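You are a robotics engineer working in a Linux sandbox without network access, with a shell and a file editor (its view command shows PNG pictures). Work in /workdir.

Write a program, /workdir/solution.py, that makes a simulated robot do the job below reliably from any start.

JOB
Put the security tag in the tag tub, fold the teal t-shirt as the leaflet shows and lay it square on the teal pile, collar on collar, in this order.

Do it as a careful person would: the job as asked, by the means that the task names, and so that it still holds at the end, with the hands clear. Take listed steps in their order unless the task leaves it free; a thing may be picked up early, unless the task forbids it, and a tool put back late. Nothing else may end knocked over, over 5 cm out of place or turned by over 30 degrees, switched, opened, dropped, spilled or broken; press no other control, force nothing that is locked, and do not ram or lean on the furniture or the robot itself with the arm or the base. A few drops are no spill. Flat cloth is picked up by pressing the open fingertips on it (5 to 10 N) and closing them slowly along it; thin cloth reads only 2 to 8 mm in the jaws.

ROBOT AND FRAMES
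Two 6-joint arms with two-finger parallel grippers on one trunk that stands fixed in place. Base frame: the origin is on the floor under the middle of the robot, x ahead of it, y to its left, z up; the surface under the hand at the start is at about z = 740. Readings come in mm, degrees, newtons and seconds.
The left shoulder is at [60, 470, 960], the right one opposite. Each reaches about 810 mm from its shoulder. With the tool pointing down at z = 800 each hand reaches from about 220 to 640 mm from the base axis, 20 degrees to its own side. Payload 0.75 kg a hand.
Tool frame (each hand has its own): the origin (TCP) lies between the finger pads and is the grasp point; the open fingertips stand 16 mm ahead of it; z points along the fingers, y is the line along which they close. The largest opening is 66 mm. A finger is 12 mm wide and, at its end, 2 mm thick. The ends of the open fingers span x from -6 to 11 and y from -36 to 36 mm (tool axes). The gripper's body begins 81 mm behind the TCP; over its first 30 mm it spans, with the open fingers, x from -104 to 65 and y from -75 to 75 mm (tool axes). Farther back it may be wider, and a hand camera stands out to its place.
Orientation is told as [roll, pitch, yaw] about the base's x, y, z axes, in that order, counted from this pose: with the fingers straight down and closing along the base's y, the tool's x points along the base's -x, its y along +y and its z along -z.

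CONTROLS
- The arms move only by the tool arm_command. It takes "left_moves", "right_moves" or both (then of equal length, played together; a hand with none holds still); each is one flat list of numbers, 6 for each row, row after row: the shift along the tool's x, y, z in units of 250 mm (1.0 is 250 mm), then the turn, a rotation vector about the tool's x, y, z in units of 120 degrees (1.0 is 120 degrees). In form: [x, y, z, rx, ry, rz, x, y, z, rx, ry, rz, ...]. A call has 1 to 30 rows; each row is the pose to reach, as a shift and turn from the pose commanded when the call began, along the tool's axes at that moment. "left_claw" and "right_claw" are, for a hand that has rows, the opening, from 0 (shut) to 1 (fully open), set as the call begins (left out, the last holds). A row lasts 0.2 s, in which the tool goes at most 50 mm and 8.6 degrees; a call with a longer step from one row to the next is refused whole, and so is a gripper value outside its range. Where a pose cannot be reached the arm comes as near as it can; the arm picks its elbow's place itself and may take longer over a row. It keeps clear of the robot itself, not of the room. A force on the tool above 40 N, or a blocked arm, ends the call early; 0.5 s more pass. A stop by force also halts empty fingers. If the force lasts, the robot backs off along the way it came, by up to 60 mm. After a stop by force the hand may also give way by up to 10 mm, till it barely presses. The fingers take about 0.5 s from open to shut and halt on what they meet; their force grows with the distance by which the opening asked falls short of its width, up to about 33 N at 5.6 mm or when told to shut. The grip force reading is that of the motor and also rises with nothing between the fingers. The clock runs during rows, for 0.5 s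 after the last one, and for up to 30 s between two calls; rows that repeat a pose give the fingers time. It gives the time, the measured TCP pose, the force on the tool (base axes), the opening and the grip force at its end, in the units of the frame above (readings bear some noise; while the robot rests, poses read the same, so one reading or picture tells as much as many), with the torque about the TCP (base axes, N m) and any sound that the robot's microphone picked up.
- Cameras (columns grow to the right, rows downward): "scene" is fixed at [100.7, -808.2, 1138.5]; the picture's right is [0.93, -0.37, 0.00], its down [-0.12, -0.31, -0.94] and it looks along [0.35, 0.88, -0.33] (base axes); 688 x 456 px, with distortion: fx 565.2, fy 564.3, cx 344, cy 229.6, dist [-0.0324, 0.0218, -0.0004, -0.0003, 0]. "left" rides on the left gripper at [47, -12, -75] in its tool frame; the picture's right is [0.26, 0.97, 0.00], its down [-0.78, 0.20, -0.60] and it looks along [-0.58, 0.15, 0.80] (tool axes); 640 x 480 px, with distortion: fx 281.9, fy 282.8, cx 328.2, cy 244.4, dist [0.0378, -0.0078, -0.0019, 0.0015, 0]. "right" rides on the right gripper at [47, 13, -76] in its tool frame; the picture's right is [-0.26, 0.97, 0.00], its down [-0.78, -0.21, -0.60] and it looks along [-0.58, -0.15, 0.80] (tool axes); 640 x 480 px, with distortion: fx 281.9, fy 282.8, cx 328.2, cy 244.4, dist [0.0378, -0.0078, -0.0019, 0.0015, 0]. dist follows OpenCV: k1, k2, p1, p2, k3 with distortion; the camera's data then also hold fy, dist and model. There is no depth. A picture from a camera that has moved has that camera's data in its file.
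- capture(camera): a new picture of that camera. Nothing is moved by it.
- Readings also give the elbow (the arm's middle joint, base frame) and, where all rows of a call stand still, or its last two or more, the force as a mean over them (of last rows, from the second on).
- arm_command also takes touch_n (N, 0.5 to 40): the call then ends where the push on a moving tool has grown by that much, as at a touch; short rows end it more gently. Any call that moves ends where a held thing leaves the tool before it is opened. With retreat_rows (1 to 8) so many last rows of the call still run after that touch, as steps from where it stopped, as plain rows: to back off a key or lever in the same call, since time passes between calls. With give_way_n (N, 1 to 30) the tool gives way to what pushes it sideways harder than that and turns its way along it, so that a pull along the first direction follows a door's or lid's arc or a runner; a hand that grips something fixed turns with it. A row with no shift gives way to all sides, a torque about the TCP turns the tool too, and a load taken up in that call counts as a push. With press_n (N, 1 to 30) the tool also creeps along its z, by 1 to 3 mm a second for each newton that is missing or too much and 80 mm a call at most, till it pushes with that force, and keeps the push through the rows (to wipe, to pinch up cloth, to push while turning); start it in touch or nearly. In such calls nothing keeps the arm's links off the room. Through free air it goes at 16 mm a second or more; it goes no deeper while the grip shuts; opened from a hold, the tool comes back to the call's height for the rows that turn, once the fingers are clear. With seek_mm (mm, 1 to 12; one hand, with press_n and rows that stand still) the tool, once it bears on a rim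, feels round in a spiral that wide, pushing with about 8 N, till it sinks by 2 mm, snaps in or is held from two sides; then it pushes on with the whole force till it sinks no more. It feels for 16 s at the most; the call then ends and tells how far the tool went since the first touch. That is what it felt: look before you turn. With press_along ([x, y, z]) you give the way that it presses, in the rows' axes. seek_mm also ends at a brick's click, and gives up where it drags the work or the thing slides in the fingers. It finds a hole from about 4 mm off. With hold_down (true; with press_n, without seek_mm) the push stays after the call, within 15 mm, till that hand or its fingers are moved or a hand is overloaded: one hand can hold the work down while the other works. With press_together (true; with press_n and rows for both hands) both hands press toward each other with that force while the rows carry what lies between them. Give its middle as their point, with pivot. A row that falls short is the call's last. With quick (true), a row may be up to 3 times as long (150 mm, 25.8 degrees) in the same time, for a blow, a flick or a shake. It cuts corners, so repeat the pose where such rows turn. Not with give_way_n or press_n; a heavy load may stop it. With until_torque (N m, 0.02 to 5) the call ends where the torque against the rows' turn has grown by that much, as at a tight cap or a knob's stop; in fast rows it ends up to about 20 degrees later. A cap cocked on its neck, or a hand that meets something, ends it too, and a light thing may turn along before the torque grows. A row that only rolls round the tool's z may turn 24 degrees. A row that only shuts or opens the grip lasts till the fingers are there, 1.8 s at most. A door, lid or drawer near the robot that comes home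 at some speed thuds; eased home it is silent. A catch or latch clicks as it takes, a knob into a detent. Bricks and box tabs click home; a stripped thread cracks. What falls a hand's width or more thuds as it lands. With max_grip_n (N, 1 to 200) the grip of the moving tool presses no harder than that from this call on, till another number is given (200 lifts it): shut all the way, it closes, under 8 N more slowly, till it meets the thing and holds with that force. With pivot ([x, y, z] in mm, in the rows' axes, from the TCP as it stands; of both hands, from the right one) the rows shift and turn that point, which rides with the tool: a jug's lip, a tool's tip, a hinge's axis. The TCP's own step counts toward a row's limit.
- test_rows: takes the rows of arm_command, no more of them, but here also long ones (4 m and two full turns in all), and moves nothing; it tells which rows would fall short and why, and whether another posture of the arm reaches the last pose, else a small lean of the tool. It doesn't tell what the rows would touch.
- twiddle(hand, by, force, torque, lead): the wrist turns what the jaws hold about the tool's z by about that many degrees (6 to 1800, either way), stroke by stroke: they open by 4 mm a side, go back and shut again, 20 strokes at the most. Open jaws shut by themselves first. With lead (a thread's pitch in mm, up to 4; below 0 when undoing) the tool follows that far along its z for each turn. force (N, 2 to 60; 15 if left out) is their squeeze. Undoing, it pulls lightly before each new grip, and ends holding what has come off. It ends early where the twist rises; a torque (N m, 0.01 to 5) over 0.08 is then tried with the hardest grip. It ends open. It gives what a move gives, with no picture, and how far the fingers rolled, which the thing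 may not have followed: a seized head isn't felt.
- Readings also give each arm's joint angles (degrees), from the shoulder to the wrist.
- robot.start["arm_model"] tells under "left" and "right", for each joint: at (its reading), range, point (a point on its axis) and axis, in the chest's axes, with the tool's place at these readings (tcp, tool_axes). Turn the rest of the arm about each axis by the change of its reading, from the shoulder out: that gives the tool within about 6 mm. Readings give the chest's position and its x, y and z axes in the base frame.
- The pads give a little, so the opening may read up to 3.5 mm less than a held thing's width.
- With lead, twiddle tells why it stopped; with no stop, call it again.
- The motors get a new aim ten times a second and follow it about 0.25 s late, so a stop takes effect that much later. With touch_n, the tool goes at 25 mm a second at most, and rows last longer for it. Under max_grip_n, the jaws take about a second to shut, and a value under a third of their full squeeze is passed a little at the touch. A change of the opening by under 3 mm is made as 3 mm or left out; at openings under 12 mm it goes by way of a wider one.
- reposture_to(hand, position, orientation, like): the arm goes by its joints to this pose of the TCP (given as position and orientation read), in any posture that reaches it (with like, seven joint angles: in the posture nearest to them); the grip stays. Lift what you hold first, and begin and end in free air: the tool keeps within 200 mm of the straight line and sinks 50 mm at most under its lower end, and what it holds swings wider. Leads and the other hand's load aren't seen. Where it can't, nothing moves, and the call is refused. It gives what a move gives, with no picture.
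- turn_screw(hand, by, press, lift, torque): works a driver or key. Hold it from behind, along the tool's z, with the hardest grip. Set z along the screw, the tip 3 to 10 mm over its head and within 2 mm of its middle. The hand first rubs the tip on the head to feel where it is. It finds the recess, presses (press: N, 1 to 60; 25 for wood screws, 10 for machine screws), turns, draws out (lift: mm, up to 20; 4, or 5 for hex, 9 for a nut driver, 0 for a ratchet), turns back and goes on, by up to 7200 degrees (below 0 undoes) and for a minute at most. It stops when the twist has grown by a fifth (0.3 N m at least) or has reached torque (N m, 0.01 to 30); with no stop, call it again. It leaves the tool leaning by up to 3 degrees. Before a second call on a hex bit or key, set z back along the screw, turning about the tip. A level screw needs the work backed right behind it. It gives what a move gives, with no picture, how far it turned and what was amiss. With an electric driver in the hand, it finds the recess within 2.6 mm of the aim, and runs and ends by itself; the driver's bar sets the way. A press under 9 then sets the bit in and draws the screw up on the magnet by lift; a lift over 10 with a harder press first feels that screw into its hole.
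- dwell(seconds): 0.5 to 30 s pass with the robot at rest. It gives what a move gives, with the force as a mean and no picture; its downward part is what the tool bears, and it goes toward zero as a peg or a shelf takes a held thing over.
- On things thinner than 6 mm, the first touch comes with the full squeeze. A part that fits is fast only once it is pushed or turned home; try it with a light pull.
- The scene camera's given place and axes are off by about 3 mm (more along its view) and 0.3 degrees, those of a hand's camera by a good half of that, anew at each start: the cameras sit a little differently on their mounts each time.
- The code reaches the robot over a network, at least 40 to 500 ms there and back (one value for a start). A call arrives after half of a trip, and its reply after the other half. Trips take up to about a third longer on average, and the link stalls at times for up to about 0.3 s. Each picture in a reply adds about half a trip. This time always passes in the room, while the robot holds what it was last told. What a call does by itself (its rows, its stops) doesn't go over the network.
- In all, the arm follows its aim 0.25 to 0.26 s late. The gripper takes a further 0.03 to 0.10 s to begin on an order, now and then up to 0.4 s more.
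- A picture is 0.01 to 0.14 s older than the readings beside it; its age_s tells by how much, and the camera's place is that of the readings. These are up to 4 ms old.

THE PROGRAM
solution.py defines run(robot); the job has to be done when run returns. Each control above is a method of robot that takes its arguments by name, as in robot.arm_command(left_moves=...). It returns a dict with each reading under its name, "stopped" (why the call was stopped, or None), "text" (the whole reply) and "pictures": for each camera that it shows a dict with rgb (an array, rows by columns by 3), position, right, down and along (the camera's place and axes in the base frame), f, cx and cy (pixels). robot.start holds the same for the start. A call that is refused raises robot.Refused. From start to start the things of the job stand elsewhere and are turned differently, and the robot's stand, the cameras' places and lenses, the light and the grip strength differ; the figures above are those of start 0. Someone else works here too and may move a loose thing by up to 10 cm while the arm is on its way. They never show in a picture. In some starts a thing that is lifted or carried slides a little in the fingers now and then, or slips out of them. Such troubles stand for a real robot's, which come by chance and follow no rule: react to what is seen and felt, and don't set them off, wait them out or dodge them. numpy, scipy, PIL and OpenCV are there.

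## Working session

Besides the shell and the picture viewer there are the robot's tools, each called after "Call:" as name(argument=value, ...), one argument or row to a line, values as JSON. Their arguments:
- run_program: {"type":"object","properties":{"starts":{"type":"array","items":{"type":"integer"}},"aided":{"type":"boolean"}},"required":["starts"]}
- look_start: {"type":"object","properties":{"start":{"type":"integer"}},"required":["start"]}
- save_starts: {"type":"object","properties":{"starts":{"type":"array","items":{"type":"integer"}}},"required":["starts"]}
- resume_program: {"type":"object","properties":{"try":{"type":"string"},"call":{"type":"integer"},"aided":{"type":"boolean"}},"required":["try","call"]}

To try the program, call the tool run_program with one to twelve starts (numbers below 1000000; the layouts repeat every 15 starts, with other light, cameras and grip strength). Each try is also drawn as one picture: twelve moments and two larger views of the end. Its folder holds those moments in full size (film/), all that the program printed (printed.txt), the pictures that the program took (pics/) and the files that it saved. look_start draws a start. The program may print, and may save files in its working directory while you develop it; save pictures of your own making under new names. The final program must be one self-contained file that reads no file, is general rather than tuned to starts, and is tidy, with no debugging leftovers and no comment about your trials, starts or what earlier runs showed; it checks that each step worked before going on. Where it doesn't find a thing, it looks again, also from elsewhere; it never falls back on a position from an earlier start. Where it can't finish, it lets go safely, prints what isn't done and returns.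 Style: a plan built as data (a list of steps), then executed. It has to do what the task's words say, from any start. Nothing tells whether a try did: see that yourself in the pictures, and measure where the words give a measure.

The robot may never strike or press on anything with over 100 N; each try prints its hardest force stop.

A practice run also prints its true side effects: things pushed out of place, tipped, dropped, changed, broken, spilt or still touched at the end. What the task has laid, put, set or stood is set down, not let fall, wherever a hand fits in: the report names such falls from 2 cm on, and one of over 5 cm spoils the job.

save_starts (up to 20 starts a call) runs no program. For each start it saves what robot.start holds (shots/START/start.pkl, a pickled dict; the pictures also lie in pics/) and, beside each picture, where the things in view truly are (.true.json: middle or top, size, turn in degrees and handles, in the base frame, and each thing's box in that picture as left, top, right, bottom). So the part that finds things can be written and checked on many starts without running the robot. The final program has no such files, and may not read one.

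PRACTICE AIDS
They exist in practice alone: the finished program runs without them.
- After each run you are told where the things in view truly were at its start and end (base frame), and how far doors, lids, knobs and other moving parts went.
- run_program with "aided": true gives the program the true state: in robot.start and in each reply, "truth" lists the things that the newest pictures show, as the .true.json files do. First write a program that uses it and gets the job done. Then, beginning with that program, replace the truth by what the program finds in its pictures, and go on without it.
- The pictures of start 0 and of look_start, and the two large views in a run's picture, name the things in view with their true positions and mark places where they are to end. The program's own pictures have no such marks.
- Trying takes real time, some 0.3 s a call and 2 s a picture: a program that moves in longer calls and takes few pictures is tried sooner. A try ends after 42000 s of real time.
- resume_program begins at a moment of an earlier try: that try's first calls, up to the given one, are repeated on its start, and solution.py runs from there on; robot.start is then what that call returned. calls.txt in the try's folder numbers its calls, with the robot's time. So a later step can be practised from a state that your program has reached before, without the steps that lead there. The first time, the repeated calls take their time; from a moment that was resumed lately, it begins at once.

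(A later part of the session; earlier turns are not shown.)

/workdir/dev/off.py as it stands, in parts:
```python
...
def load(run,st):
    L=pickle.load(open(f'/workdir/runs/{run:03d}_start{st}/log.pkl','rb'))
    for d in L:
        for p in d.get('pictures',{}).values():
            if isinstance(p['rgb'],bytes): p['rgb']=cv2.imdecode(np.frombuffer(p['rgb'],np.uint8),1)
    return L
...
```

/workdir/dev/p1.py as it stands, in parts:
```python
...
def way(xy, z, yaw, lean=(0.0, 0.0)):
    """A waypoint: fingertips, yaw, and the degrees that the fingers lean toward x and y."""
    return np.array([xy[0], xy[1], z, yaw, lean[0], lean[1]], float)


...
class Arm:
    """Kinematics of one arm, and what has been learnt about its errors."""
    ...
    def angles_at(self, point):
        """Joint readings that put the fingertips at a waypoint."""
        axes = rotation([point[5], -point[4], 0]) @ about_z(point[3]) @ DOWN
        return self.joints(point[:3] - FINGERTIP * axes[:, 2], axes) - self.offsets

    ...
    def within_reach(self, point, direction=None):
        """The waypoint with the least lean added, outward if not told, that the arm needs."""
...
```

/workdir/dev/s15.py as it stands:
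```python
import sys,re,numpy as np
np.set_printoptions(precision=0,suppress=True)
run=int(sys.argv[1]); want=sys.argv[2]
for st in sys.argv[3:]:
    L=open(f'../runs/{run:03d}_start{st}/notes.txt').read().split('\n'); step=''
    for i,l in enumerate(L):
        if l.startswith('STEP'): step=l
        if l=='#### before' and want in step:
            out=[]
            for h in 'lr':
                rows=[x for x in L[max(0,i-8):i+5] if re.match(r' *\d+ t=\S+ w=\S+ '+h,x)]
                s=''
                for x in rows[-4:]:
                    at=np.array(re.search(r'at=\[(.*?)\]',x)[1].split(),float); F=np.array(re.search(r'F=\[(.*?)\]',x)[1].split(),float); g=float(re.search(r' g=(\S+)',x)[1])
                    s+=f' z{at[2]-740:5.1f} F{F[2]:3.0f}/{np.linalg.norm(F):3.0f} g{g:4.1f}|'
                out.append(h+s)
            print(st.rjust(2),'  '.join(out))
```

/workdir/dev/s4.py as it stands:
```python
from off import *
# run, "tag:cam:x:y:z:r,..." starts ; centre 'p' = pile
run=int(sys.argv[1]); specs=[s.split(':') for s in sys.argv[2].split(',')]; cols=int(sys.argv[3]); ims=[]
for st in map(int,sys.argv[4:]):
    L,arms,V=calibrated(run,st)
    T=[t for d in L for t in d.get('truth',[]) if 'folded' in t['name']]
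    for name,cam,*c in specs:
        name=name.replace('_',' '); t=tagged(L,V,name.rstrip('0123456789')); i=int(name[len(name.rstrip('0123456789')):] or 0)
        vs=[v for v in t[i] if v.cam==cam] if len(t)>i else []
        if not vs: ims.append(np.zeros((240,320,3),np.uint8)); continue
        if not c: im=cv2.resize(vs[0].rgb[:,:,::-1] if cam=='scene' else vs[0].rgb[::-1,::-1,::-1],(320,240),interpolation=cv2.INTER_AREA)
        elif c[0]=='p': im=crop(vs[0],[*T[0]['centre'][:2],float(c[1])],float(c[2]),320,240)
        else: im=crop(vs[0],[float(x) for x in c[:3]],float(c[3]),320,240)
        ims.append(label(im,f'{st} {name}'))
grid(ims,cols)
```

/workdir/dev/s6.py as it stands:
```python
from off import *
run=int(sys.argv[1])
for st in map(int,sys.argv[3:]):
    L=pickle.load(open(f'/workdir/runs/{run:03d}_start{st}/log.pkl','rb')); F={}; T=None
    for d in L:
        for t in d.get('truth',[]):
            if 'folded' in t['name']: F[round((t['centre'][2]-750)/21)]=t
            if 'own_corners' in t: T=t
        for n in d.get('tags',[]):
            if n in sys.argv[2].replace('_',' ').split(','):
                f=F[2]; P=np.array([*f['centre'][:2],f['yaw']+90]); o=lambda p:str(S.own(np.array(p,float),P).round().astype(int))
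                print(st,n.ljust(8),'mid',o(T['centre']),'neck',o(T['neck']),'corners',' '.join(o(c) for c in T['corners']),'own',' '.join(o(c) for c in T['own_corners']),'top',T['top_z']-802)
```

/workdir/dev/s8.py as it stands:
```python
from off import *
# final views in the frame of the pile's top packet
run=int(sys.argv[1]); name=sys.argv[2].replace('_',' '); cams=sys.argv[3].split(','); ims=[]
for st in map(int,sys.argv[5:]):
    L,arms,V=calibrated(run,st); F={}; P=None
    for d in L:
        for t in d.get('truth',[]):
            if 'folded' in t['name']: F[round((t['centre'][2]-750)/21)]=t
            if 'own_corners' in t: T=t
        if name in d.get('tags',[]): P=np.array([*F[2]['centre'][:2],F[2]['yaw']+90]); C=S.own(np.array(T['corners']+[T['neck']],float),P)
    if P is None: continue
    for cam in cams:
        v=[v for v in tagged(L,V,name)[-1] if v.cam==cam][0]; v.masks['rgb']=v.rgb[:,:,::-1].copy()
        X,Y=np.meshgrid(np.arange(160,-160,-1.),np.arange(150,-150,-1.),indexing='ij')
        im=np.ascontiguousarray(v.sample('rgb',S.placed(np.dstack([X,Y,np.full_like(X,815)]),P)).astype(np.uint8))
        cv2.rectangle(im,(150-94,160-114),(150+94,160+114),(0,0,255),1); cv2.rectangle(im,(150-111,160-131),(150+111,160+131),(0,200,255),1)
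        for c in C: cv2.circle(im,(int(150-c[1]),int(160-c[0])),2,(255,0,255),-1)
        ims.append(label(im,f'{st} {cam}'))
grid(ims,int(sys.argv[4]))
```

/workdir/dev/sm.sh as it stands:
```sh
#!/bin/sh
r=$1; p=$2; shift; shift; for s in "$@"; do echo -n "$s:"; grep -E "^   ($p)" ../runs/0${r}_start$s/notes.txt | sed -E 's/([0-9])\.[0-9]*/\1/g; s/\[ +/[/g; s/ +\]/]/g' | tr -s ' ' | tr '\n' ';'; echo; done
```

Call:
run_program(
  starts=[0,1,2,3,4,6,7,8,9,10,11,13],
  aided=true,
)

```text
start 0: the program ran to its end; ended at 335 s after 182 calls; force stops 0; side effects: none; picture: runs/018_start0/film.png
truly, at the start (base frame, mm): security tag middle [411.0, 321.0, 751.0], turned -129.0 degrees; tag tub top [371.0, -288.0, 744.0], turned -61.0 degrees; teal t-shirt middle [501.0, 142.0, 744.0], its own corners (two of the hem, then the upper outer ends) [[294.0, 305.0, 745.0], [593.0, 162.0, 747.0], [618.0, -115.0, 743.0], [543.0, 382.0, 741.0]], the middle of its top edge [666.0, 147.0, 742.0], 75% lying open; tag tub middle [371.0, -288.0, 760.0], turned -61.0 degrees; folded teal t-shirt middle [610.0, -310.0, 792.0], turned -62.0 degrees; folded teal t-shirt middle [612.0, -307.0, 771.0], turned -61.0 degrees; folded teal t-shirt middle [611.0, -316.0, 750.0], turned -64.0 degrees
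truly, at the end (base frame, mm): security tag middle [375.0, -290.0, 755.0], turned 169.0 degrees; teal t-shirt middle [606.0, -317.0, 815.0], its own corners (two of the hem, then the upper outer ends) [[636.0, -259.0, 812.0], [683.0, -320.0, 809.0], [661.0, -335.0, 820.0], [665.0, -302.0, 808.0]], the middle of its top edge [718.0, -267.0, 799.0], 32% lying open; folded teal t-shirt middle [610.0, -313.0, 792.0], turned -63.0 degrees; folded teal t-shirt middle [613.0, -312.0, 771.0], turned -63.0 degrees; folded teal t-shirt middle [613.0, -313.0, 750.0], turned -65.0 degrees; tag tub middle [371.0, -288.0, 760.0], turned -61.0 degrees
put the security tag in the tub: a move ended early: stopped in row 5 (right hand): the held thing left the tool; the commanded pose is now the measured one
put the security tag in the tub: the tag is not in the tub
Done.

start 1: the program ran to its end; ended at 339 s after 160 calls; force stops 0; side effects: none; picture: runs/018_start1/film.png
truly, at the start (base frame, mm): security tag middle [270.0, 297.0, 751.0], turned 86.0 degrees; tag tub top [343.0, -331.0, 744.0], turned -99.0 degrees; teal t-shirt middle [430.0, 76.0, 744.0], its own corners (two of the hem, then the upper outer ends) [[225.0, 241.0, 746.0], [522.0, 95.0, 747.0], [544.0, -182.0, 743.0], [474.0, 316.0, 741.0]], the middle of its top edge [596.0, 79.0, 742.0], 75% lying open; tag tub middle [343.0, -331.0, 760.0], turned -99.0 degrees; folded teal t-shirt middle [566.0, -370.0, 792.0], turned -75.0 degrees; folded teal t-shirt middle [571.0, -362.0, 771.0], turned -74.0 degrees; folded teal t-shirt middle [568.0, -368.0, 750.0], turned -76.0 degrees; folding leaflet middle [762.0, -4.0, 873.0], turned -89.0 degrees
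truly, at the end (base frame, mm): security tag middle [343.0, -333.0, 755.0], turned -150.0 degrees; teal t-shirt middle [561.0, -377.0, 815.0], its own corners (two of the hem, then the upper outer ends) [[617.0, -335.0, 811.0], [630.0, -384.0, 812.0], [648.0, -414.0, 809.0], [627.0, -395.0, 827.0]], the middle of its top edge [674.0, -348.0, 804.0], 30% lying open; folded teal t-shirt middle [567.0, -372.0, 792.0], turned -78.0 degrees; folded teal t-shirt middle [572.0, -364.0, 771.0], turned -76.0 degrees; folded teal t-shirt middle [568.0, -365.0, 750.0], turned -78.0 degrees; tag tub middle [343.0, -331.0, 760.0], turned -99.0 degrees
Done.

start 2: the program ran to its end; ended at 274 s after 160 calls; force stops 0; side effects: none; picture: runs/018_start2/film.png
truly, at the start (base frame, mm): security tag middle [474.0, 412.0, 751.0], turned 11.0 degrees; tag tub top [327.0, -330.0, 744.0], turned -95.0 degrees; teal t-shirt middle [499.0, 60.0, 744.0], its own corners (two of the hem, then the upper outer ends) [[304.0, 239.0, 746.0], [592.0, 73.0, 747.0], [595.0, -205.0, 742.0], [559.0, 297.0, 741.0]], the middle of its top edge [664.0, 52.0, 742.0], 75% lying open; tag tub middle [327.0, -330.0, 760.0], turned -95.0 degrees
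truly, at the end (base frame, mm): security tag middle [323.0, -333.0, 755.0], turned 37.0 degrees; teal t-shirt middle [502.0, -423.0, 818.0], its own corners (two of the hem, then the upper outer ends) [[553.0, -408.0, 823.0], [577.0, -460.0, 811.0], [546.0, -465.0, 811.0], [508.0, -391.0, 811.0]], the middle of its top edge [619.0, -431.0, 804.0], 26% lying open; folded teal t-shirt middle [518.0, -425.0, 792.0], turned -91.0 degrees; folded teal t-shirt middle [525.0, -422.0, 771.0], turned -89.0 degrees; folded teal t-shirt middle [520.0, -424.0, 750.0], turned -91.0 degrees; tag tub middle [327.0, -330.0, 760.0], turned -95.0 degrees
Done.

start 3: the program ran to its end; ended at 313 s after 171 calls; force stops 0; side effects: none; picture: runs/018_start3/film.png
truly, at the start (base frame, mm): security tag middle [327.0, 425.0, 751.0], turned 36.0 degrees; tag tub top [269.0, -329.0, 744.0], turned -92.0 degrees; teal t-shirt middle [442.0, 114.0, 744.0], its own corners (two of the hem, then the upper outer ends) [[229.0, 269.0, 746.0], [533.0, 138.0, 747.0], [569.0, -137.0, 743.0], [474.0, 356.0, 741.0]], the middle of its top edge [607.0, 126.0, 742.0], 75% lying open; tag tub middle [269.0, -329.0, 760.0], turned -92.0 degrees; folded teal t-shirt middle [500.0, -337.0, 792.0], turned -68.0 degrees
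truly, at the end (base frame, mm): security tag middle [264.0, -330.0, 755.0], turned 39.0 degrees; tag tub top [269.0, -329.0, 744.0], turned -92.0 degrees; teal t-shirt middle [507.0, -340.0, 817.0], its own corners (two of the hem, then the upper outer ends) [[554.0, -269.0, 810.0], [586.0, -345.0, 816.0], [570.0, -378.0, 822.0], [543.0, -360.0, 832.0]], the middle of its top edge [623.0, -302.0, 800.0], 30% lying open; folded teal t-shirt middle [507.0, -329.0, 792.0], turned -70.0 degrees; folded teal t-shirt middle [510.0, -327.0, 771.0], turned -69.0 degrees; folded teal t-shirt middle [507.0, -328.0, 750.0], turned -70.0 degrees; tag tub middle [269.0, -329.0, 760.0], turned -92.0 degrees
put the security tag in the tub: the fingers missed the tag
put the security tag in the tub: the tag is not in the tub
Done.

start 4: the program ran to its end; ended at 271 s after 159 calls; force stops 0; side effects: none; picture: runs/018_start4/film.png
truly, at the start (base frame, mm): security tag middle [333.0, 396.0, 751.0], turned -28.0 degrees; tag tub top [350.0, -366.0, 744.0], turned -90.0 degrees; teal t-shirt middle [464.0, 99.0, 744.0], its own corners (two of the hem, then the upper outer ends) [[240.0, 238.0, 746.0], [554.0, 129.0, 747.0], [609.0, -143.0, 743.0], [479.0, 343.0, 741.0]], the middle of its top edge [628.0, 122.0, 742.0], 75% lying open; tag tub middle [350.0, -366.0, 760.0], turned -90.0 degrees; folded teal t-shirt middle [555.0, -357.0, 792.0], turned -73.0 degrees; folded teal t-shirt middle [560.0, -351.0, 771.0], turned -72.0 degrees; folded teal t-shirt middle [557.0, -356.0, 750.0], turned -74.0 degrees
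truly, at the end (base frame, mm): security tag middle [348.0, -366.0, 755.0], turned 40.0 degrees; tag tub top [350.0, -366.0, 744.0], turned -90.0 degrees; teal t-shirt middle [554.0, -363.0, 815.0], its own corners (two of the hem, then the upper outer ends) [[618.0, -319.0, 809.0], [633.0, -378.0, 811.0], [643.0, -441.0, 813.0], [619.0, -359.0, 809.0]], the middle of its top edge [664.0, -324.0, 803.0], 30% lying open; folded teal t-shirt middle [556.0, -359.0, 792.0], turned -76.0 degrees; folded teal t-shirt middle [560.0, -352.0, 771.0], turned -74.0 degrees; folded teal t-shirt middle [557.0, -352.0, 750.0], turned -76.0 degrees; tag tub middle [350.0, -366.0, 760.0], turned -90.0 degrees
Done.

start 6: the program ran to its end; ended at 280 s after 164 calls; force stops 0; side effects: none; picture: runs/018_start6/film.png
truly, at the start (base frame, mm): security tag middle [329.0, 346.0, 751.0], turned -101.0 degrees; tag tub top [282.0, -323.0, 744.0], turned -103.0 degrees; teal t-shirt middle [478.0, 105.0, 744.0], its own corners (two of the hem, then the upper outer ends) [[244.0, 227.0, 746.0], [564.0, 141.0, 747.0], [640.0, -126.0, 743.0], [474.0, 349.0, 741.0]], the middle of its top edge [639.0, 140.0, 742.0], 75% lying open; tag tub middle [282.0, -323.0, 760.0], turned -103.0 degrees; folded teal t-shirt middle [491.0, -322.0, 792.0], turned -93.0 degrees; folded teal t-shirt middle [497.0, -319.0, 771.0], turned -92.0 degrees; folded teal t-shirt middle [491.0, -327.0, 750.0], turned -94.0 degrees
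truly, at the end (base frame, mm): security tag middle [278.0, -323.0, 755.0], turned 26.0 degrees; tag tub top [282.0, -323.0, 744.0], turned -103.0 degrees; teal t-shirt middle [482.0, -327.0, 816.0], its own corners (two of the hem, then the upper outer ends) [[541.0, -298.0, 814.0], [546.0, -364.0, 815.0], [553.0, -412.0, 808.0], [518.0, -343.0, 808.0]], the middle of its top edge [600.0, -335.0, 804.0], 30% lying open; folded teal t-shirt middle [487.0, -325.0, 792.0], turned -96.0 degrees; folded teal t-shirt middle [492.0, -326.0, 771.0], turned -95.0 degrees; folded teal t-shirt middle [488.0, -328.0, 750.0], turned -96.0 degrees; tag tub middle [282.0, -323.0, 760.0], turned -103.0 degrees
Done.

start 7: the program ran to its end; ended at 319 s after 162 calls; force stops 0; side effects: none; picture: runs/018_start7/film.png
truly, at the start (base frame, mm): security tag middle [335.0, 352.0, 751.0], turned 105.0 degrees; tag tub top [326.0, -330.0, 744.0], turned -89.0 degrees; teal t-shirt middle [489.0, 132.0, 744.0], its own corners (two of the hem, then the upper outer ends) [[277.0, 289.0, 746.0], [581.0, 155.0, 747.0], [613.0, -121.0, 742.0], [524.0, 374.0, 741.0]], the middle of its top edge [654.0, 142.0, 742.0], 75% lying open; tag tub middle [326.0, -330.0, 760.0], turned -89.0 degrees; folded teal t-shirt middle [558.0, -319.0, 792.0], turned -107.0 degrees; folded teal t-shirt middle [563.0, -319.0, 771.0], turned -106.0 degrees; folded teal t-shirt middle [556.0, -321.0, 750.0], turned -109.0 degrees
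truly, at the end (base frame, mm): security tag middle [326.0, -333.0, 755.0], turned 143.0 degrees; tag tub top [326.0, -330.0, 744.0], turned -89.0 degrees; teal t-shirt middle [562.0, -337.0, 816.0], its own corners (two of the hem, then the upper outer ends) [[632.0, -308.0, 808.0], [607.0, -398.0, 809.0], [628.0, -352.0, 803.0], [634.0, -375.0, 814.0]], the middle of its top edge [660.0, -403.0, 802.0], 31% lying open; folded teal t-shirt middle [564.0, -327.0, 792.0], turned -107.0 degrees; folded teal t-shirt middle [568.0, -330.0, 771.0], turned -106.0 degrees; folded teal t-shirt middle [565.0, -326.0, 750.0], turned -104.0 degrees; tag tub middle [326.0, -330.0, 760.0], turned -89.0 degrees
lay the shirt on the pile: the shirt juts out 27 mm over the pile
lay the shirt on the pile: a part of the shirt is not where it should be
Not done: lay the shirt on the pile.

start 8: the program ran to its end; ended at 275 s after 156 calls; force stops 0; side effects: none; picture: runs/018_start8/film.png
truly, at the start (base frame, mm): security tag middle [323.0, 376.0, 751.0], turned -35.0 degrees; tag tub top [300.0, -336.0, 744.0], turned -99.0 degrees; teal t-shirt middle [462.0, 107.0, 744.0], its own corners (two of the hem, then the upper outer ends) [[244.0, 255.0, 745.0], [553.0, 133.0, 747.0], [597.0, -142.0, 743.0], [487.0, 349.0, 741.0]], the middle of its top edge [627.0, 123.0, 742.0], 75% lying open; tag tub middle [300.0, -336.0, 760.0], turned -99.0 degrees; folded teal t-shirt middle [545.0, -309.0, 792.0], turned -88.0 degrees
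truly, at the end (base frame, mm): security tag middle [294.0, -337.0, 755.0], turned 33.0 degrees; tag tub top [300.0, -336.0, 744.0], turned -99.0 degrees; teal t-shirt middle [537.0, -293.0, 813.0], its own corners (two of the hem, then the upper outer ends) [[584.0, -274.0, 816.0], [605.0, -327.0, 809.0], [593.0, -321.0, 811.0], [628.0, -210.0, 804.0]], the middle of its top edge [655.0, -324.0, 791.0], 33% lying open; folded teal t-shirt middle [536.0, -294.0, 792.0], turned -91.0 degrees; folded teal t-shirt middle [544.0, -289.0, 771.0], turned -89.0 degrees; folded teal t-shirt middle [541.0, -283.0, 750.0], turned -87.0 degrees; tag tub middle [300.0, -336.0, 760.0], turned -99.0 degrees
Done.

start 9: the program ran to its end; ended at 324 s after 155 calls; force stops 0; side effects: none; picture: runs/018_start9/film.png
truly, at the start (base frame, mm): security tag middle [346.0, 301.0, 751.0], turned -79.0 degrees; tag tub top [260.0, -351.0, 744.0], turned -85.0 degrees; teal t-shirt middle [431.0, 35.0, 744.0], its own corners (two of the hem, then the upper outer ends) [[229.0, 204.0, 746.0], [524.0, 52.0, 747.0], [540.0, -226.0, 743.0], [481.0, 274.0, 741.0]], the middle of its top edge [597.0, 34.0, 742.0], 75% lying open; tag tub middle [260.0, -351.0, 760.0], turned -85.0 degrees; folded teal t-shirt middle [468.0, -371.0, 792.0], turned -71.0 degrees; folded teal t-shirt middle [472.0, -365.0, 771.0], turned -70.0 degrees
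truly, at the end (base frame, mm): security tag middle [257.0, -348.0, 755.0], turned -36.0 degrees; tag tub top [260.0, -351.0, 744.0], turned -85.0 degrees; teal t-shirt middle [441.0, -380.0, 816.0], its own corners (two of the hem, then the upper outer ends) [[494.0, -345.0, 812.0], [525.0, -418.0, 819.0], [505.0, -420.0, 812.0], [474.0, -411.0, 827.0]], the middle of its top edge [555.0, -338.0, 804.0], 29% lying open; folded teal t-shirt middle [455.0, -375.0, 792.0], turned -75.0 degrees; folded teal t-shirt middle [459.0, -370.0, 771.0], turned -74.0 degrees; folded teal t-shirt middle [455.0, -372.0, 750.0], turned -75.0 degrees; tag tub middle [260.0, -351.0, 760.0], turned -85.0 degrees; folding leaflet middle [708.0, 44.0, 873.0], turned -89.0 degrees
Done.

start 10: the program ran to its end; ended at 300 s after 155 calls; force stops 0; side effects: none; picture: runs/018_start10/film.png
truly, at the start (base frame, mm): security tag middle [419.0, 319.0, 751.0], turned -7.0 degrees; tag tub top [305.0, -334.0, 744.0], turned -117.0 degrees; teal t-shirt middle [434.0, -29.0, 744.0], its own corners (two of the hem, then the upper outer ends) [[224.0, 129.0, 746.0], [526.0, -6.0, 747.0], [557.0, -283.0, 743.0], [470.0, 212.0, 741.0]], the middle of its top edge [600.0, -20.0, 742.0], 75% lying open; tag tub middle [305.0, -334.0, 760.0], turned -117.0 degrees; folded teal t-shirt middle [526.0, -467.0, 792.0], turned -96.0 degrees; folded teal t-shirt middle [532.0, -466.0, 771.0], turned -94.0 degrees; folded teal t-shirt middle [525.0, -474.0, 750.0], turned -97.0 degrees
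truly, at the end (base frame, mm): security tag middle [302.0, -332.0, 755.0], turned 12.0 degrees; teal t-shirt middle [512.0, -465.0, 815.0], its own corners (two of the hem, then the upper outer ends) [[582.0, -449.0, 815.0], [580.0, -494.0, 812.0], [585.0, -483.0, 808.0], [560.0, -486.0, 824.0]], the middle of its top edge [627.0, -487.0, 804.0], 30% lying open; folded teal t-shirt middle [516.0, -461.0, 792.0], turned -99.0 degrees; folded teal t-shirt middle [521.0, -469.0, 771.0], turned -98.0 degrees; folded teal t-shirt middle [520.0, -470.0, 750.0], turned -99.0 degrees; tag tub middle [305.0, -334.0, 760.0], turned -117.0 degrees
Done.

start 11: the program ran to its end; ended at 304 s after 156 calls; force stops 0; side effects: none; picture: runs/018_start11/film.png
truly, at the start (base frame, mm): security tag middle [233.0, 430.0, 751.0], turned 63.0 degrees; tag tub top [236.0, -293.0, 744.0], turned -90.0 degrees; teal t-shirt middle [433.0, 118.0, 744.0], its own corners (two of the hem, then the upper outer ends) [[203.0, 247.0, 744.0], [521.0, 152.0, 747.0], [585.0, -119.0, 743.0], [439.0, 362.0, 741.0]], the middle of its top edge [596.0, 147.0, 742.0], 75% lying open; tag tub middle [236.0, -293.0, 760.0], turned -90.0 degrees; folded teal t-shirt middle [433.0, -312.0, 792.0], turned -90.0 degrees; folded teal t-shirt middle [441.0, -307.0, 771.0], turned -89.0 degrees; folded teal t-shirt middle [433.0, -315.0, 750.0], turned -92.0 degrees
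truly, at the end (base frame, mm): security tag middle [240.0, -292.0, 755.0], turned -141.0 degrees; tag tub top [242.0, -294.0, 744.0], turned -90.0 degrees; teal t-shirt middle [430.0, -311.0, 818.0], its own corners (two of the hem, then the upper outer ends) [[496.0, -281.0, 815.0], [508.0, -372.0, 811.0], [486.0, -350.0, 810.0], [458.0, -348.0, 829.0]], the middle of its top edge [544.0, -288.0, 804.0], 28% lying open; folded teal t-shirt middle [439.0, -316.0, 792.0], turned -93.0 degrees; folded teal t-shirt middle [443.0, -314.0, 771.0], turned -91.0 degrees; folded teal t-shirt middle [439.0, -316.0, 750.0], turned -93.0 degrees; tag tub middle [242.0, -294.0, 760.0], turned -90.0 degrees
Done.

start 13: the program ran to its end; ended at 339 s after 159 calls; force stops 1, the hardest at 43 N; side effects: none; picture: runs/018_start13/film.png
truly, at the start (base frame, mm): security tag middle [369.0, 287.0, 751.0], turned -70.0 degrees; teal t-shirt middle [419.0, 25.0, 744.0], its own corners (two of the hem, then the upper outer ends) [[209.0, 185.0, 746.0], [510.0, 47.0, 747.0], [539.0, -230.0, 743.0], [457.0, 266.0, 741.0]], the middle of its top edge [584.0, 33.0, 742.0], 76% lying open; folded teal t-shirt middle [460.0, -386.0, 792.0], turned -95.0 degrees; folded teal t-shirt middle [465.0, -384.0, 771.0], turned -94.0 degrees; folded teal t-shirt middle [459.0, -392.0, 750.0], turned -97.0 degrees; tag tub middle [227.0, -449.0, 760.0], turned -94.0 degrees; folding leaflet middle [766.0, 49.0, 873.0], turned -94.0 degrees
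truly, at the end (base frame, mm): security tag middle [229.0, -454.0, 755.0], turned 40.0 degrees; tag tub top [236.0, -455.0, 744.0], turned -93.0 degrees; teal t-shirt middle [454.0, -392.0, 814.0], its own corners (two of the hem, then the upper outer ends) [[516.0, -366.0, 811.0], [518.0, -457.0, 816.0], [501.0, -451.0, 812.0], [526.0, -417.0, 814.0]], the middle of its top edge [568.0, -413.0, 803.0], 31% lying open; folded teal t-shirt middle [458.0, -388.0, 792.0], turned -97.0 degrees; folded teal t-shirt middle [463.0, -394.0, 771.0], turned -96.0 degrees; folded teal t-shirt middle [461.0, -395.0, 750.0], turned -98.0 degrees; tag tub middle [236.0, -455.0, 760.0], turned -93.0 degrees
put the security tag in the tub: a move ended early: stopped in row 3 (right hand): the force on the tool passed its limit at 43 N (the readings are from after the stop); the commanded pose is now the measured one
Done.
```

```bash
cd /workdir/dev; S="0 8 4 6 10 1 7 13 2 11 3 9"; python3 s6.py 18 ov_laid $S; ./sm.sh 18 "half|strip|hem|overhang" $S; python3 s8.py 18 ov_laid right 4 $S
```

```text
0 ov laid  mid [-5 -2] neck [117  -9] corners [ 105 -114] [104  91] [-105   92] [-109  -85] own [48 35] [ 62 -39] [ 36 -43] [ 55 -16] top 40.0
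8 ov laid  mid [0 1] neck [119 -29] corners [ 105 -121] [104  98] [-105   87] [-108  -86] own [47 21] [ 68 -31] [ 57 -27] [90 84] top 35.0
4 ov laid  mid [-3 -4] neck [113   6] corners [113 -91] [ 88 111] [-108   75] [-101  -92] own [70 24] [ 69 -38] [  63 -101] [ 61 -16] top 35.0
6 ov laid  mid [-5 -2] neck [113   1] corners [111 -99] [101 102] [-115   75] [-102  -88] own [51 33] [ 62 -31] [ 75 -79] [ 34 -14] top 38.0
10 ov laid  mid [-3 -4] neck [114  -8] corners [ 111 -106] [94 95] [-109   82] [-99 -95] own [64 23] [ 69 -22] [ 72 -10] [ 48 -17] top 34.0
1 ov laid  mid [-7 -4] neck [109   3] corners [113 -94] [ 90 100] [-116   78] [-102  -88] own [56 26] [ 59 -25] [ 71 -57] [ 54 -35] top 36.0
7 ov laid  mid [  1 -10] neck [113 -45] corners [  89 -134] [120  63] [-86  85] [-110  -78] own [60 37] [ 61 -56] [68 -5] [ 81 -26] top 51.0
13 ov laid  mid [-4 -5] neck [111 -12] corners [  97 -116] [103 102] [-109   84] [-109  -89] own [53 30] [ 68 -60] [ 51 -58] [ 71 -20] top 31.0
2 ov laid  mid [-16   2] neck [100  -4] corners [102 -85] [98 83] [-116   83] [-112  -81] own [33 17] [ 59 -34] [ 28 -40] [-10  35] top 41.0
11 ov laid  mid [-9  5] neck [104  33] corners [116 -63] [ 82 109] [-98  88] [-97 -89] own [55 38] [ 72 -53] [ 49 -32] [ 21 -31] top 54.0
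3 ov laid  mid [ -3 -10] neck [118 -12] corners [  94 -122] [117  73] [-83  83] [-110  -78] own [64 41] [ 70 -40] [ 43 -66] [ 23 -41] top 52.0
9 ov laid  mid [-15  -1] neck [106  11] corners [ 98 -94] [90 98] [-121   72] [-114  -81] own [46 20] [ 57 -59] [ 37 -56] [  9 -39] top 37.0
0: half [316 -14 -93] 129 near [89 83] tip [2 242] corner [-329 162]; strip [338 105 -95] 421 [183 177]; hem 61 -130 aside -8 end -146; overhang [-0 7 5 12] 336;
8: half [322 -12 -93] 152 near [87 84] tip [2 247] corner [-331 162]; strip [347 110 -96] 425 [180 173]; hem 72 -119 aside 5 end -135; overhang [18 15 2 16] 928;
4: half [318 -10 -94] 119 near [91 76] tip [-4 242] corner [-332 161]; strip [342 114 -96] 421 [181 173]; hem 73 -120 aside -6 end -136; overhang [7 12 2 10] 608;
6: half [321 -11 -93] 116 near [94 78] tip [-4 242] corner [-329 160]; strip [340 116 -93] 421 [183 170]; hem 78 -116 aside 2 end -132; overhang [3 6 1 12] 992;
10: half [336 -5 -89] 127 near [94 82] tip [-2 240] corner [-328 161]; strip [346 121 -90] 423 [180 175]; hem 76 -117 aside 1 end -133; overhang [-0 8 -0 12] 688;
1: half [327 -5 -94] 133 near [96 79] tip [-2 242] corner [-328 159]; strip [349 115 -93] 425 [175 168]; hem 72 -124 aside -5 end -140; overhang [3 7 4 7] 608;
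7: half [330 1 -91] 124 near [96 81] tip [1 242] corner [-332 158]; strip [349 123 -92] 425 [179 173]; hem 70 -125 aside 13 end -141; overhang [11 5 6 26] 864;
13: half [315 -37 -86] 142 near [89 65] tip [-0 242] corner [-332 162]; strip [319 76 -90] 424 [181 161]; hem 69 -131 aside -25 end -147; overhang [0 11 2 14] 832;
2: half [325 -8 -92] 128 near [81 72] tip [-0 243] corner [-328 160]; strip [356 110 -95] 425 [174 165]; hem 69 -128 aside -17 end -144; overhang [-8 -3 7 -3] 880;
11: half [325 -10 -92] 124 near [83 79] tip [2 245] corner [-329 166]; strip [349 107 -93] 423 [185 170]; hem 77 -118 aside -5 end -134; overhang [3 14 4 -1] 240;
3: half [320 -8 -93] 121 near [93 76] tip [-1 242] corner [-328 157]; strip [344 112 -94] 423 [176 164]; hem 93 -103 aside -14 end -119; overhang [12 0 3 23] 608;
9: half [305 -13 -94] 131 near [82 66] tip [-2 243] corner [-332 163]; strip [341 110 -96] 424 [179 166]; hem 88 -109 aside -15 end -125; overhang [-2 3 9 3] 704;
```

View /workdir/dev/z.png

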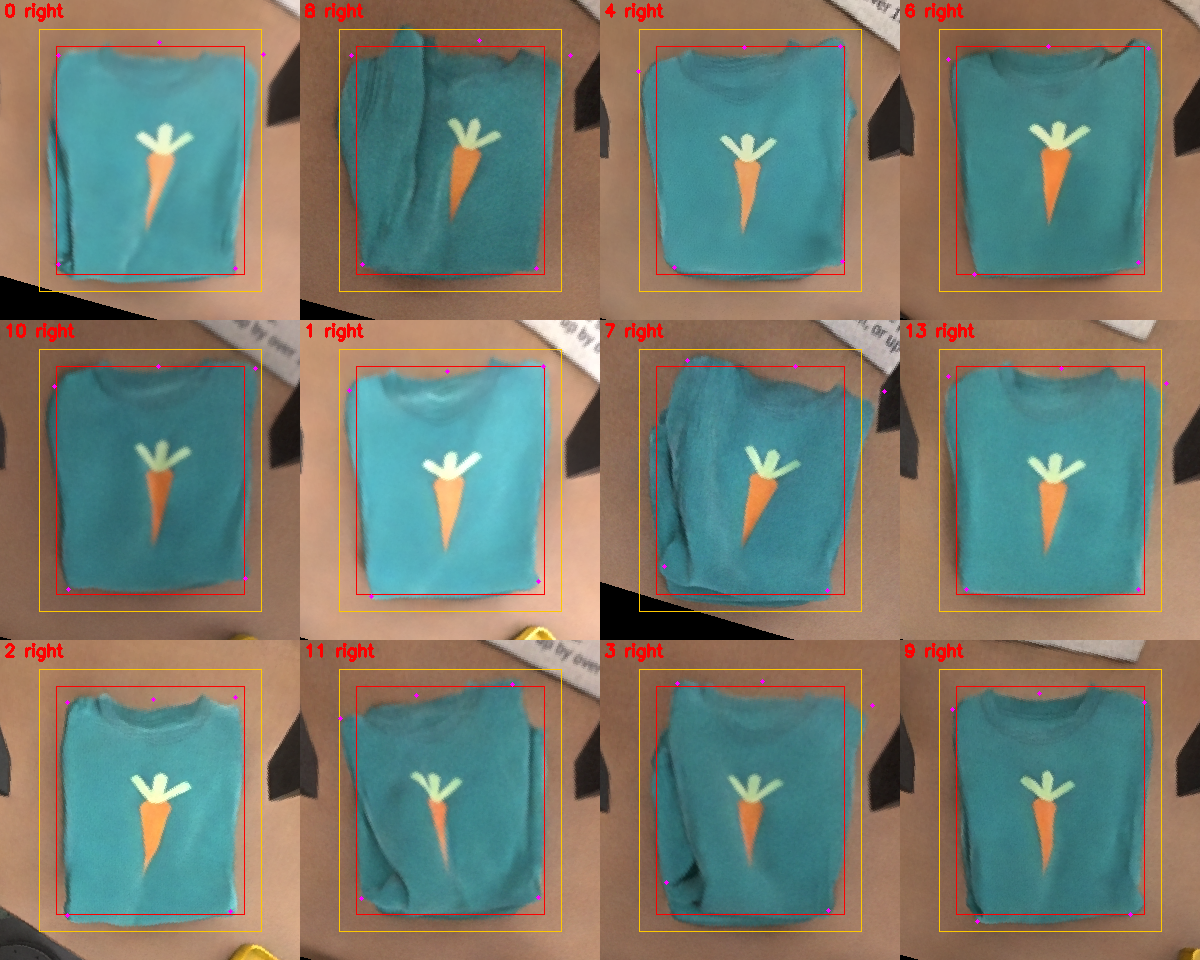

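```bash
cd /workdir/dev; python3 s15.py 18 "lay the" 7 11 3 8 0 1 4 6; python3 s15.py 18 "hem and" 7 11 3 8;  python3 s4.py 18 ov_strip:right:345:10:750:170,chest_up:scene:340:-130:850:170,ov_packet:left:330:-15:750:170,ov_met:left:430:165:750:180,over_pile:scene:560:-50:930:180 5 7 11 3 8
```

```text
 7 l z 34.1 F  5/  5 g51.7| z  9.4 F 19/ 21 g51.2| z  6.8 F  4/  5 g 6.0| z 29.0 F -5/  7 g 3.4|  r z 32.2 F  4/  4 g51.7| z  6.6 F  9/ 16 g52.0| z  5.9 F  6/ 13 g 8.3| z 24.3 F -7/ 20 g 7.3|
11 l z 36.9 F  4/  5 g51.6| z  7.5 F 16/ 20 g51.6| z  4.8 F  8/  9 g 4.8| z 28.7 F -7/  9 g 4.0|  r z 32.2 F  4/  5 g52.0| z  9.6 F 13/ 25 g52.4| z  9.7 F  8/  9 g 6.4| z 21.8 F -6/ 12 g 6.4|
 3 l z 33.3 F  3/  3 g52.0| z  9.7 F 12/ 13 g52.0| z  7.4 F  4/  5 g 4.4| z 30.0 F -7/  8 g 4.4|  r z 32.5 F  4/  5 g52.0| z  8.6 F  9/ 16 g52.4| z  8.9 F  8/ 15 g 6.5| z 27.1 F -6/ 19 g 6.5|
 8 l z 34.5 F  3/  4 g51.9| z  9.0 F 24/ 30 g51.8| z  7.0 F  7/  8 g 6.9| z 27.2 F -5/  6 g 6.2|  r z 36.5 F  3/  4 g51.7| z  6.7 F 11/ 18 g51.9| z  7.3 F  5/  6 g 8.5| z 23.7 F -6/ 17 g 8.0|
 0 l z 34.8 F  4/  4 g51.6| z 11.3 F 23/ 27 g51.6| z  7.5 F  8/ 11 g 5.1| z 28.3 F -7/  8 g 5.0|  r z 31.7 F  4/  4 g52.0| z  8.1 F 12/ 22 g52.4| z  6.6 F  5/  5 g 6.5| z 23.3 F -7/ 16 g 6.0|
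 1 l z 35.9 F  4/  5 g52.6| z 11.6 F 23/ 27 g51.1| z  8.3 F 10/ 11 g 7.6| z 30.4 F -6/  8 g 6.8|  r z 36.3 F  3/  4 g51.8| z  8.1 F 14/ 26 g52.6| z  8.6 F  7/ 14 g 6.8| z 24.7 F -6/ 18 g 6.5|
 4 l z 33.6 F  4/  4 g52.1| z 12.6 F 23/ 28 g52.3| z  9.0 F  8/ 11 g 8.2| z 30.4 F -5/  7 g 7.4|  r z 35.5 F  4/  5 g51.6| z  6.0 F  7/ 15 g51.6| z  5.2 F  5/  6 g 7.2| z 24.5 F -7/ 17 g 6.5|
 6 l z 34.0 F  4/  5 g51.9| z 10.2 F 18/ 20 g51.7| z  8.8 F  7/  8 g 6.9| z 28.6 F -7/  9 g 6.9|  r z 31.8 F  4/  4 g51.9| z  6.6 F 11/ 19 g52.4| z  6.5 F  4/  5 g 6.0| z 25.0 F -6/ 18 g 5.9|
 7 l z 21.4 F  3/  7 g45.8| z  3.3 F 10/ 16 g46.0| z  3.5 F 10/ 16 g 3.4| z 15.8 F -4/ 10 g 3.4|  r z 26.9 F  3/ 13 g46.0| z  2.4 F 10/ 19 g45.8| z  2.0 F  8/  9 g 3.4| z 15.5 F -6/ 17 g 3.1|
11 l z  2.6 F  3/  6 g46.0| z  0.6 F  5/  7 g46.0| z -1.7 F  3/ 17 g 4.0| z 10.1 F -6/  6 g 3.6|  r z 31.2 F  2/ 11 g46.0| z  4.9 F 11/ 14 g45.6| z  5.0 F  8/  9 g 7.6| z 15.6 F -6/ 15 g 2.4|
 3 l z 19.2 F  2/ 21 g45.6| z  3.4 F  9/ 21 g45.9| z  3.3 F  6/ 19 g 3.7| z 16.3 F -6/ 13 g 3.7|  r z 27.4 F  3/  9 g45.9| z  5.1 F 12/ 16 g45.6| z  4.7 F 10/ 13 g 4.4| z 15.7 F -5/ 17 g 2.0|
 8 l z 19.2 F  4/ 11 g45.8| z  2.3 F 11/ 20 g46.3| z  2.1 F  8/ 12 g 2.7| z 13.3 F -6/  9 g 2.7|  r z 30.0 F  2/ 12 g45.5| z  2.9 F  8/ 17 g45.2| z  2.8 F  8/ 11 g 3.2| z 15.9 F -5/ 16 g 2.7|
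```

View /workdir/dev/z.png

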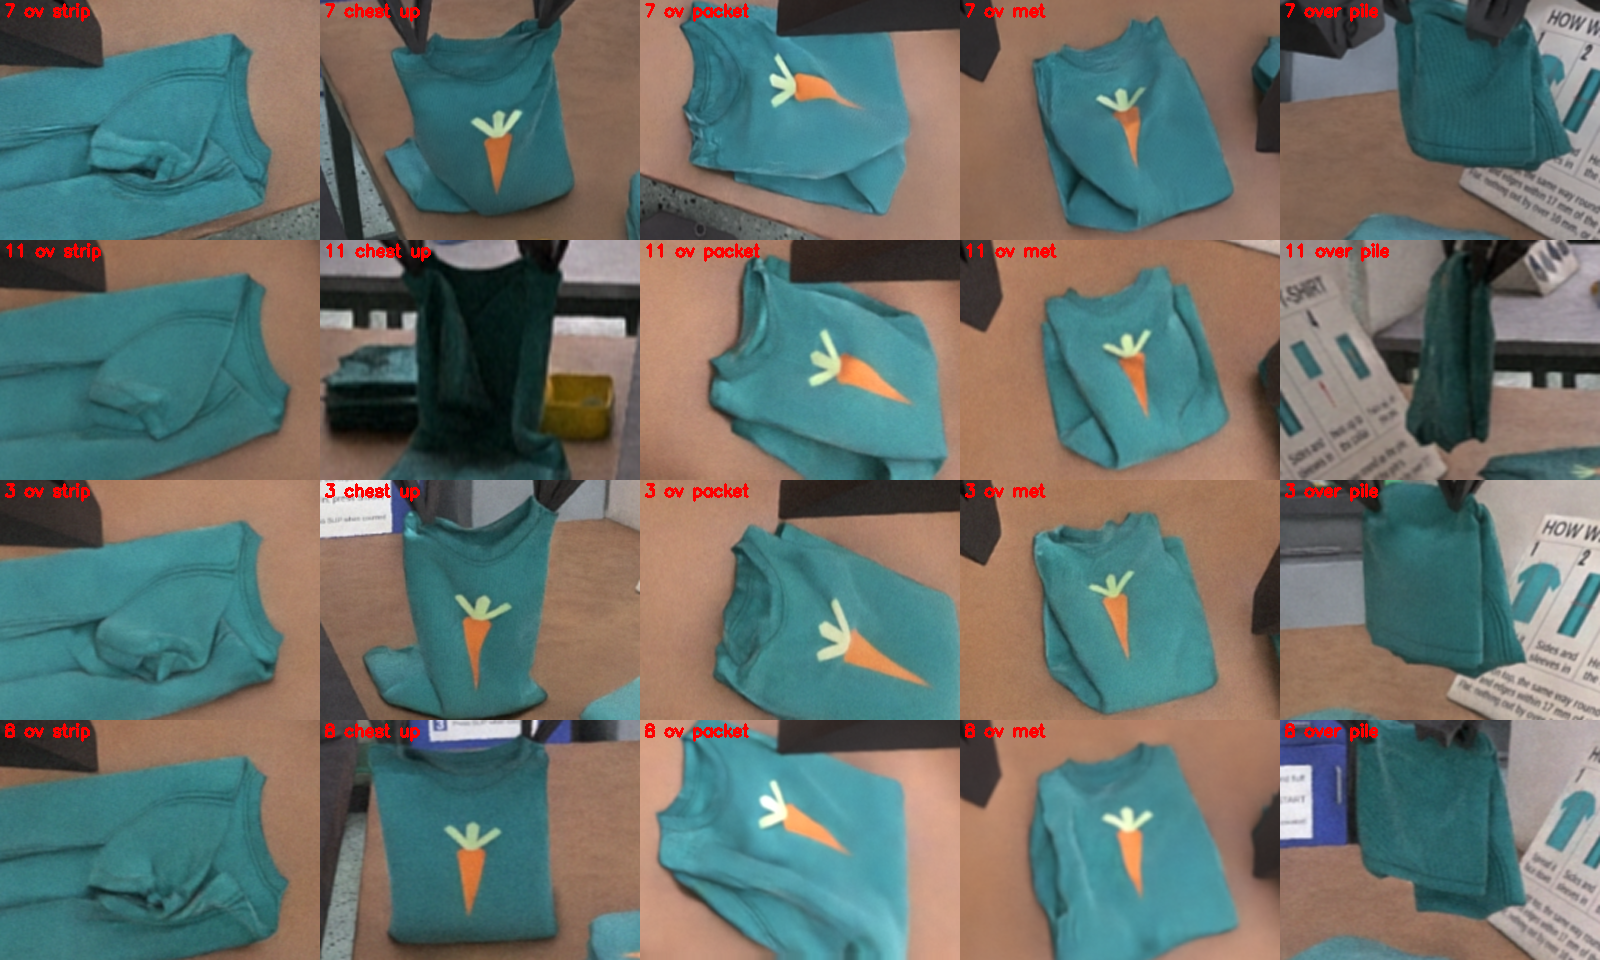

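```bash
cd /workdir/dev; for s in 13 11; do grep -B6 -A1 -m1 "in tub\|stopped in" ../runs/018_start$s/notes.txt | cut -c1-170; grep -m1 "   tub" ../runs/018_start$s/notes.txt; echo; done; grep -B9 -m1 "missed the tag" ../runs/018_start3/notes.txt | cut -c1-170; python3 - <<'E'
from off import *
L=load(18,3)
print([(d.get('n'),t['centre']) for d in L[:45] for t in d.get('truth',[]) if t['name']=='security tag'])
a=S.Arm('left',L[0])
for y in (-200,-235,-260,-280):
  for z in (900,930):
    try: p=a.within_reach(S.way((280,y),z,-184,(-3,0)),-90); print(p,a.angles_at(p))
    except Exception as e: print(y,z,e)
print([j['range'] for j in L[0]['arm_model']['left']['joints']])
E
```

```text
   find white 48 [280. -60.   0.] 0.82
   tag [276.8 -62.6   1.4] 49 False [279.8 -62.5 744.    1.4  -0.1   0. ]
 22 t=39.4 w=47 r n=2 at=[280.5 -64.5 778.5   1.6   0.1  -0.6] miss=[-0.6  1.8  0.5] F=[0.1 0.4 3.8] g=46.1 gf=0.0 
 23 t=40.8 w=48 r n=2 at=[280.9 -62.8 743.9   1.6   0.3  -0. ] miss=[-0.9  0.3  0.1] F=[0.9 0.8 3.3] g=46.1 gf=0.1 
 24 t=42.2 w=49 r n=1 at=[280.8 -63.  743.4   1.6   0.3  -0.1] miss=[-0.8  0.5  0.6] F=[-0.6 -2.2  3.9] g=18.9 gf=33.2 
 25 t=45.6 w=52 r n=12 at=[ 223.9 -442.1  797.    35.6  -18.6    1.6] miss=[-0.1 -6.2 -2. ] F=[ 4.8  1.1 -4.8] g=18.9 gf=33.4 
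 26 t=47.5 w=54 r n=3 at=[ 222.8 -449.4  754.9   35.9  -19.3   -0.2] miss=[ 1.   0.4 -4.8] F=[-0.2 -0.4  2.5] g=18.9 gf=33.0 stopped in row 3 (right hand): the force on t
TROUBLE put the security tag in the tub a move ended early: stopped in row 3 (right hand): the force on the tool passed its limit at 43 N (the readings are from after the
   tub [ 223.9 -448.8  -94.3] 75

 27 t=44.3 w=54 r n=1 at=[ 237.7 -291.3  752.2   39.   -14.5    0.5] miss=[-0.8 -0.8 -2.2] F=[-0.7 -0.4 -0.3] g=28.0 gf=0.0 
 28 t=45.7 w=55 r n=3 at=[ 237.7 -293.6  839.1   39.1  -14.3   -0.1] miss=[-0.7  1.3  0.9] F=[-0.7 -0.8 -7. ] g=28.0 gf=0.0 
 29 t=47.5 w=56 r n=5 at=[ 250.  -295.   958.4    0.   -14.8   -0. ] miss=[-0.   2.8  1.6] F=[-0.4 -0.1 -6.1] g=65.6 gf=0.0 
 30 capture {'camera': 'right'}
   find yellow 24 [ 244. -296.  -90.] 0.94
   tub [ 242.5 -293.   -90.7] 77
   in tub 624.0 624.0 6352.0
#### tub
   tub [ 237.  -292.3  -90.8] 78

   find white 48 [324. 424.  45.] 0.96
  7 t=8.5 w=15 r n=1 at=[ 398.8 -330.4 1098.4   80.2   -0.7    0.6] miss=[1.  0.6 1.6] F=[1.2 1.7 3.3] g=66.0 gf=0.1 
  8 t=12.6 w=17 l n=17 at=[322.1 426.4 829.8  35.1  -0.   -0.4] miss=[0.6 0.8 0.2] F=[ 1.4 -0.6  4. ] g=66.0 gf=0.0 
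  9 capture {'camera': 'left'}
   find white 48 [328. 428.  30.] 0.96
   tag [324.3 426.2  34.4] 49 False [326.7 427.9 744.   34.4   0.    0. ]
 10 t=14.2 w=21 l n=2 at=[326.8 425.7 780.3  34.6   0.2  -0.3] miss=[-0.1  2.1 -1.3] F=[ 0.8 -0.9  3. ] g=45.9 gf=0.0 
 11 t=15.3 w=22 l n=2 at=[327.3 426.9 743.5  34.1  -0.1  -0.3] miss=[-0.6  0.9  0.5] F=[ 0.6 -0.9  3.6] g=45.9 gf=0.0 
 12 t=16.4 w=22 l n=1 at=[326.6 426.7 742.8  34.1  -0.3  -0.3] miss=[-0.   1.   1.2] F=[ 0.  -1.3  2.7] g=0.0 gf=22.7 
TROUBLE put the security tag in the tub the fingers missed the tag
[(None, [327.0, 425.0, 751.0]), (1, [327.0, 425.0, 751.0]), (2, [327.0, 425.0, 751.0]), (3, [327.0, 425.0, 751.0]), (4, [327.0, 425.0, 751.0]), (5, [327.0, 425.0, 751.0]), (6, [327.0, 425.0, 751.0]), (7, [327.0, 425.0, 751.0]), (8, [327.0, 425.0, 751.0]), (9, [327.0, 425.0, 751.0]), (10, [376.0, 426.0, 751.0]), (11, [416.0, 427.0, 751.0]), (12, [416.0, 427.0, 751.0]), (13, [416.0, 427.0, 751.0]), (14, [416.0, 427.0, 751.0]), (15, [416.0, 427.0, 751.0]), (16, [416.0, 427.0, 751.0]), (17, [416.0, 427.0, 751.0]), (18, [416.0, 427.0, 751.0]), (19, [416.0, 427.0, 751.0]), (20, [416.0, 427.0, 751.0]), (21, [416.0, 427.0, 751.0]), (22, [416.0, 427.0, 751.0]), (23, [416.0, 427.0, 751.0]), (24, [416.0, 427.0, 751.0]), (25, [416.0, 427.0, 751.0]), (26, [416.0, 427.0, 751.0]), (27, [416.0, 427.0, 751.0]), (28, [416.0, 428.0, 752.0]), (29, [308.0, -52.0, 780.0]), (30, [306.0, -55.0, 755.0]), (31, [305.0, -52.0, 751.0]), (32, [305.0, -52.0, 751.0]), (33, [305.0, -52.0, 751.0]), (34, [305.0, -52.0, 751.0]), (35, [305.0, -52.0, 751.0]), (36, [305.0, -52.0, 751.0]), (37, [305.0, -52.0, 751.0]), (38, [305.0, -52.0, 751.0]), (39, [305.0, -52.0, 751.0]), (40, [305.0, -53.0, 752.0]), (41, [263.0, -328.0, 802.0]), (42, [264.0, -330.0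, 759.0]), (43, [264.0, -330.0, 755.0]), (44, [264.0, -330.0, 755.0])]
[ 280. -200.  900. -184.   -3.  -39.] [-66.7  67.2  25.  -21.3  54.1 124.7]
[ 280.  -200.   930.  -184.    -3.   -40.9] [-66.5  64.8  24.6 -21.9  55.1 124.4]
[ 280.  -235.   900.  -184.    -3.   -49.9] [-66.9  70.2  24.4 -30.3  42.7 131.6]
[ 280.  -235.   930.  -184.    -3.   -51.8] [-66.8  67.7  24.8 -30.9  43.2 131.4]
[ 280.  -260.   900.  -184.    -3.   -59.6] [-67.1  73.2  24.4 -43.3  33.2 143.1]
-260 930 the left hand cannot reach [ 280. -260.  930.]
-280 900 the left hand cannot reach [ 280. -280.  900.]
-280 930 the left hand cannot reach [ 280. -280.  930.]Traceback (most recent call last):
  File "<stdin>", line 9, in <module>
KeyError: 'joints'
```

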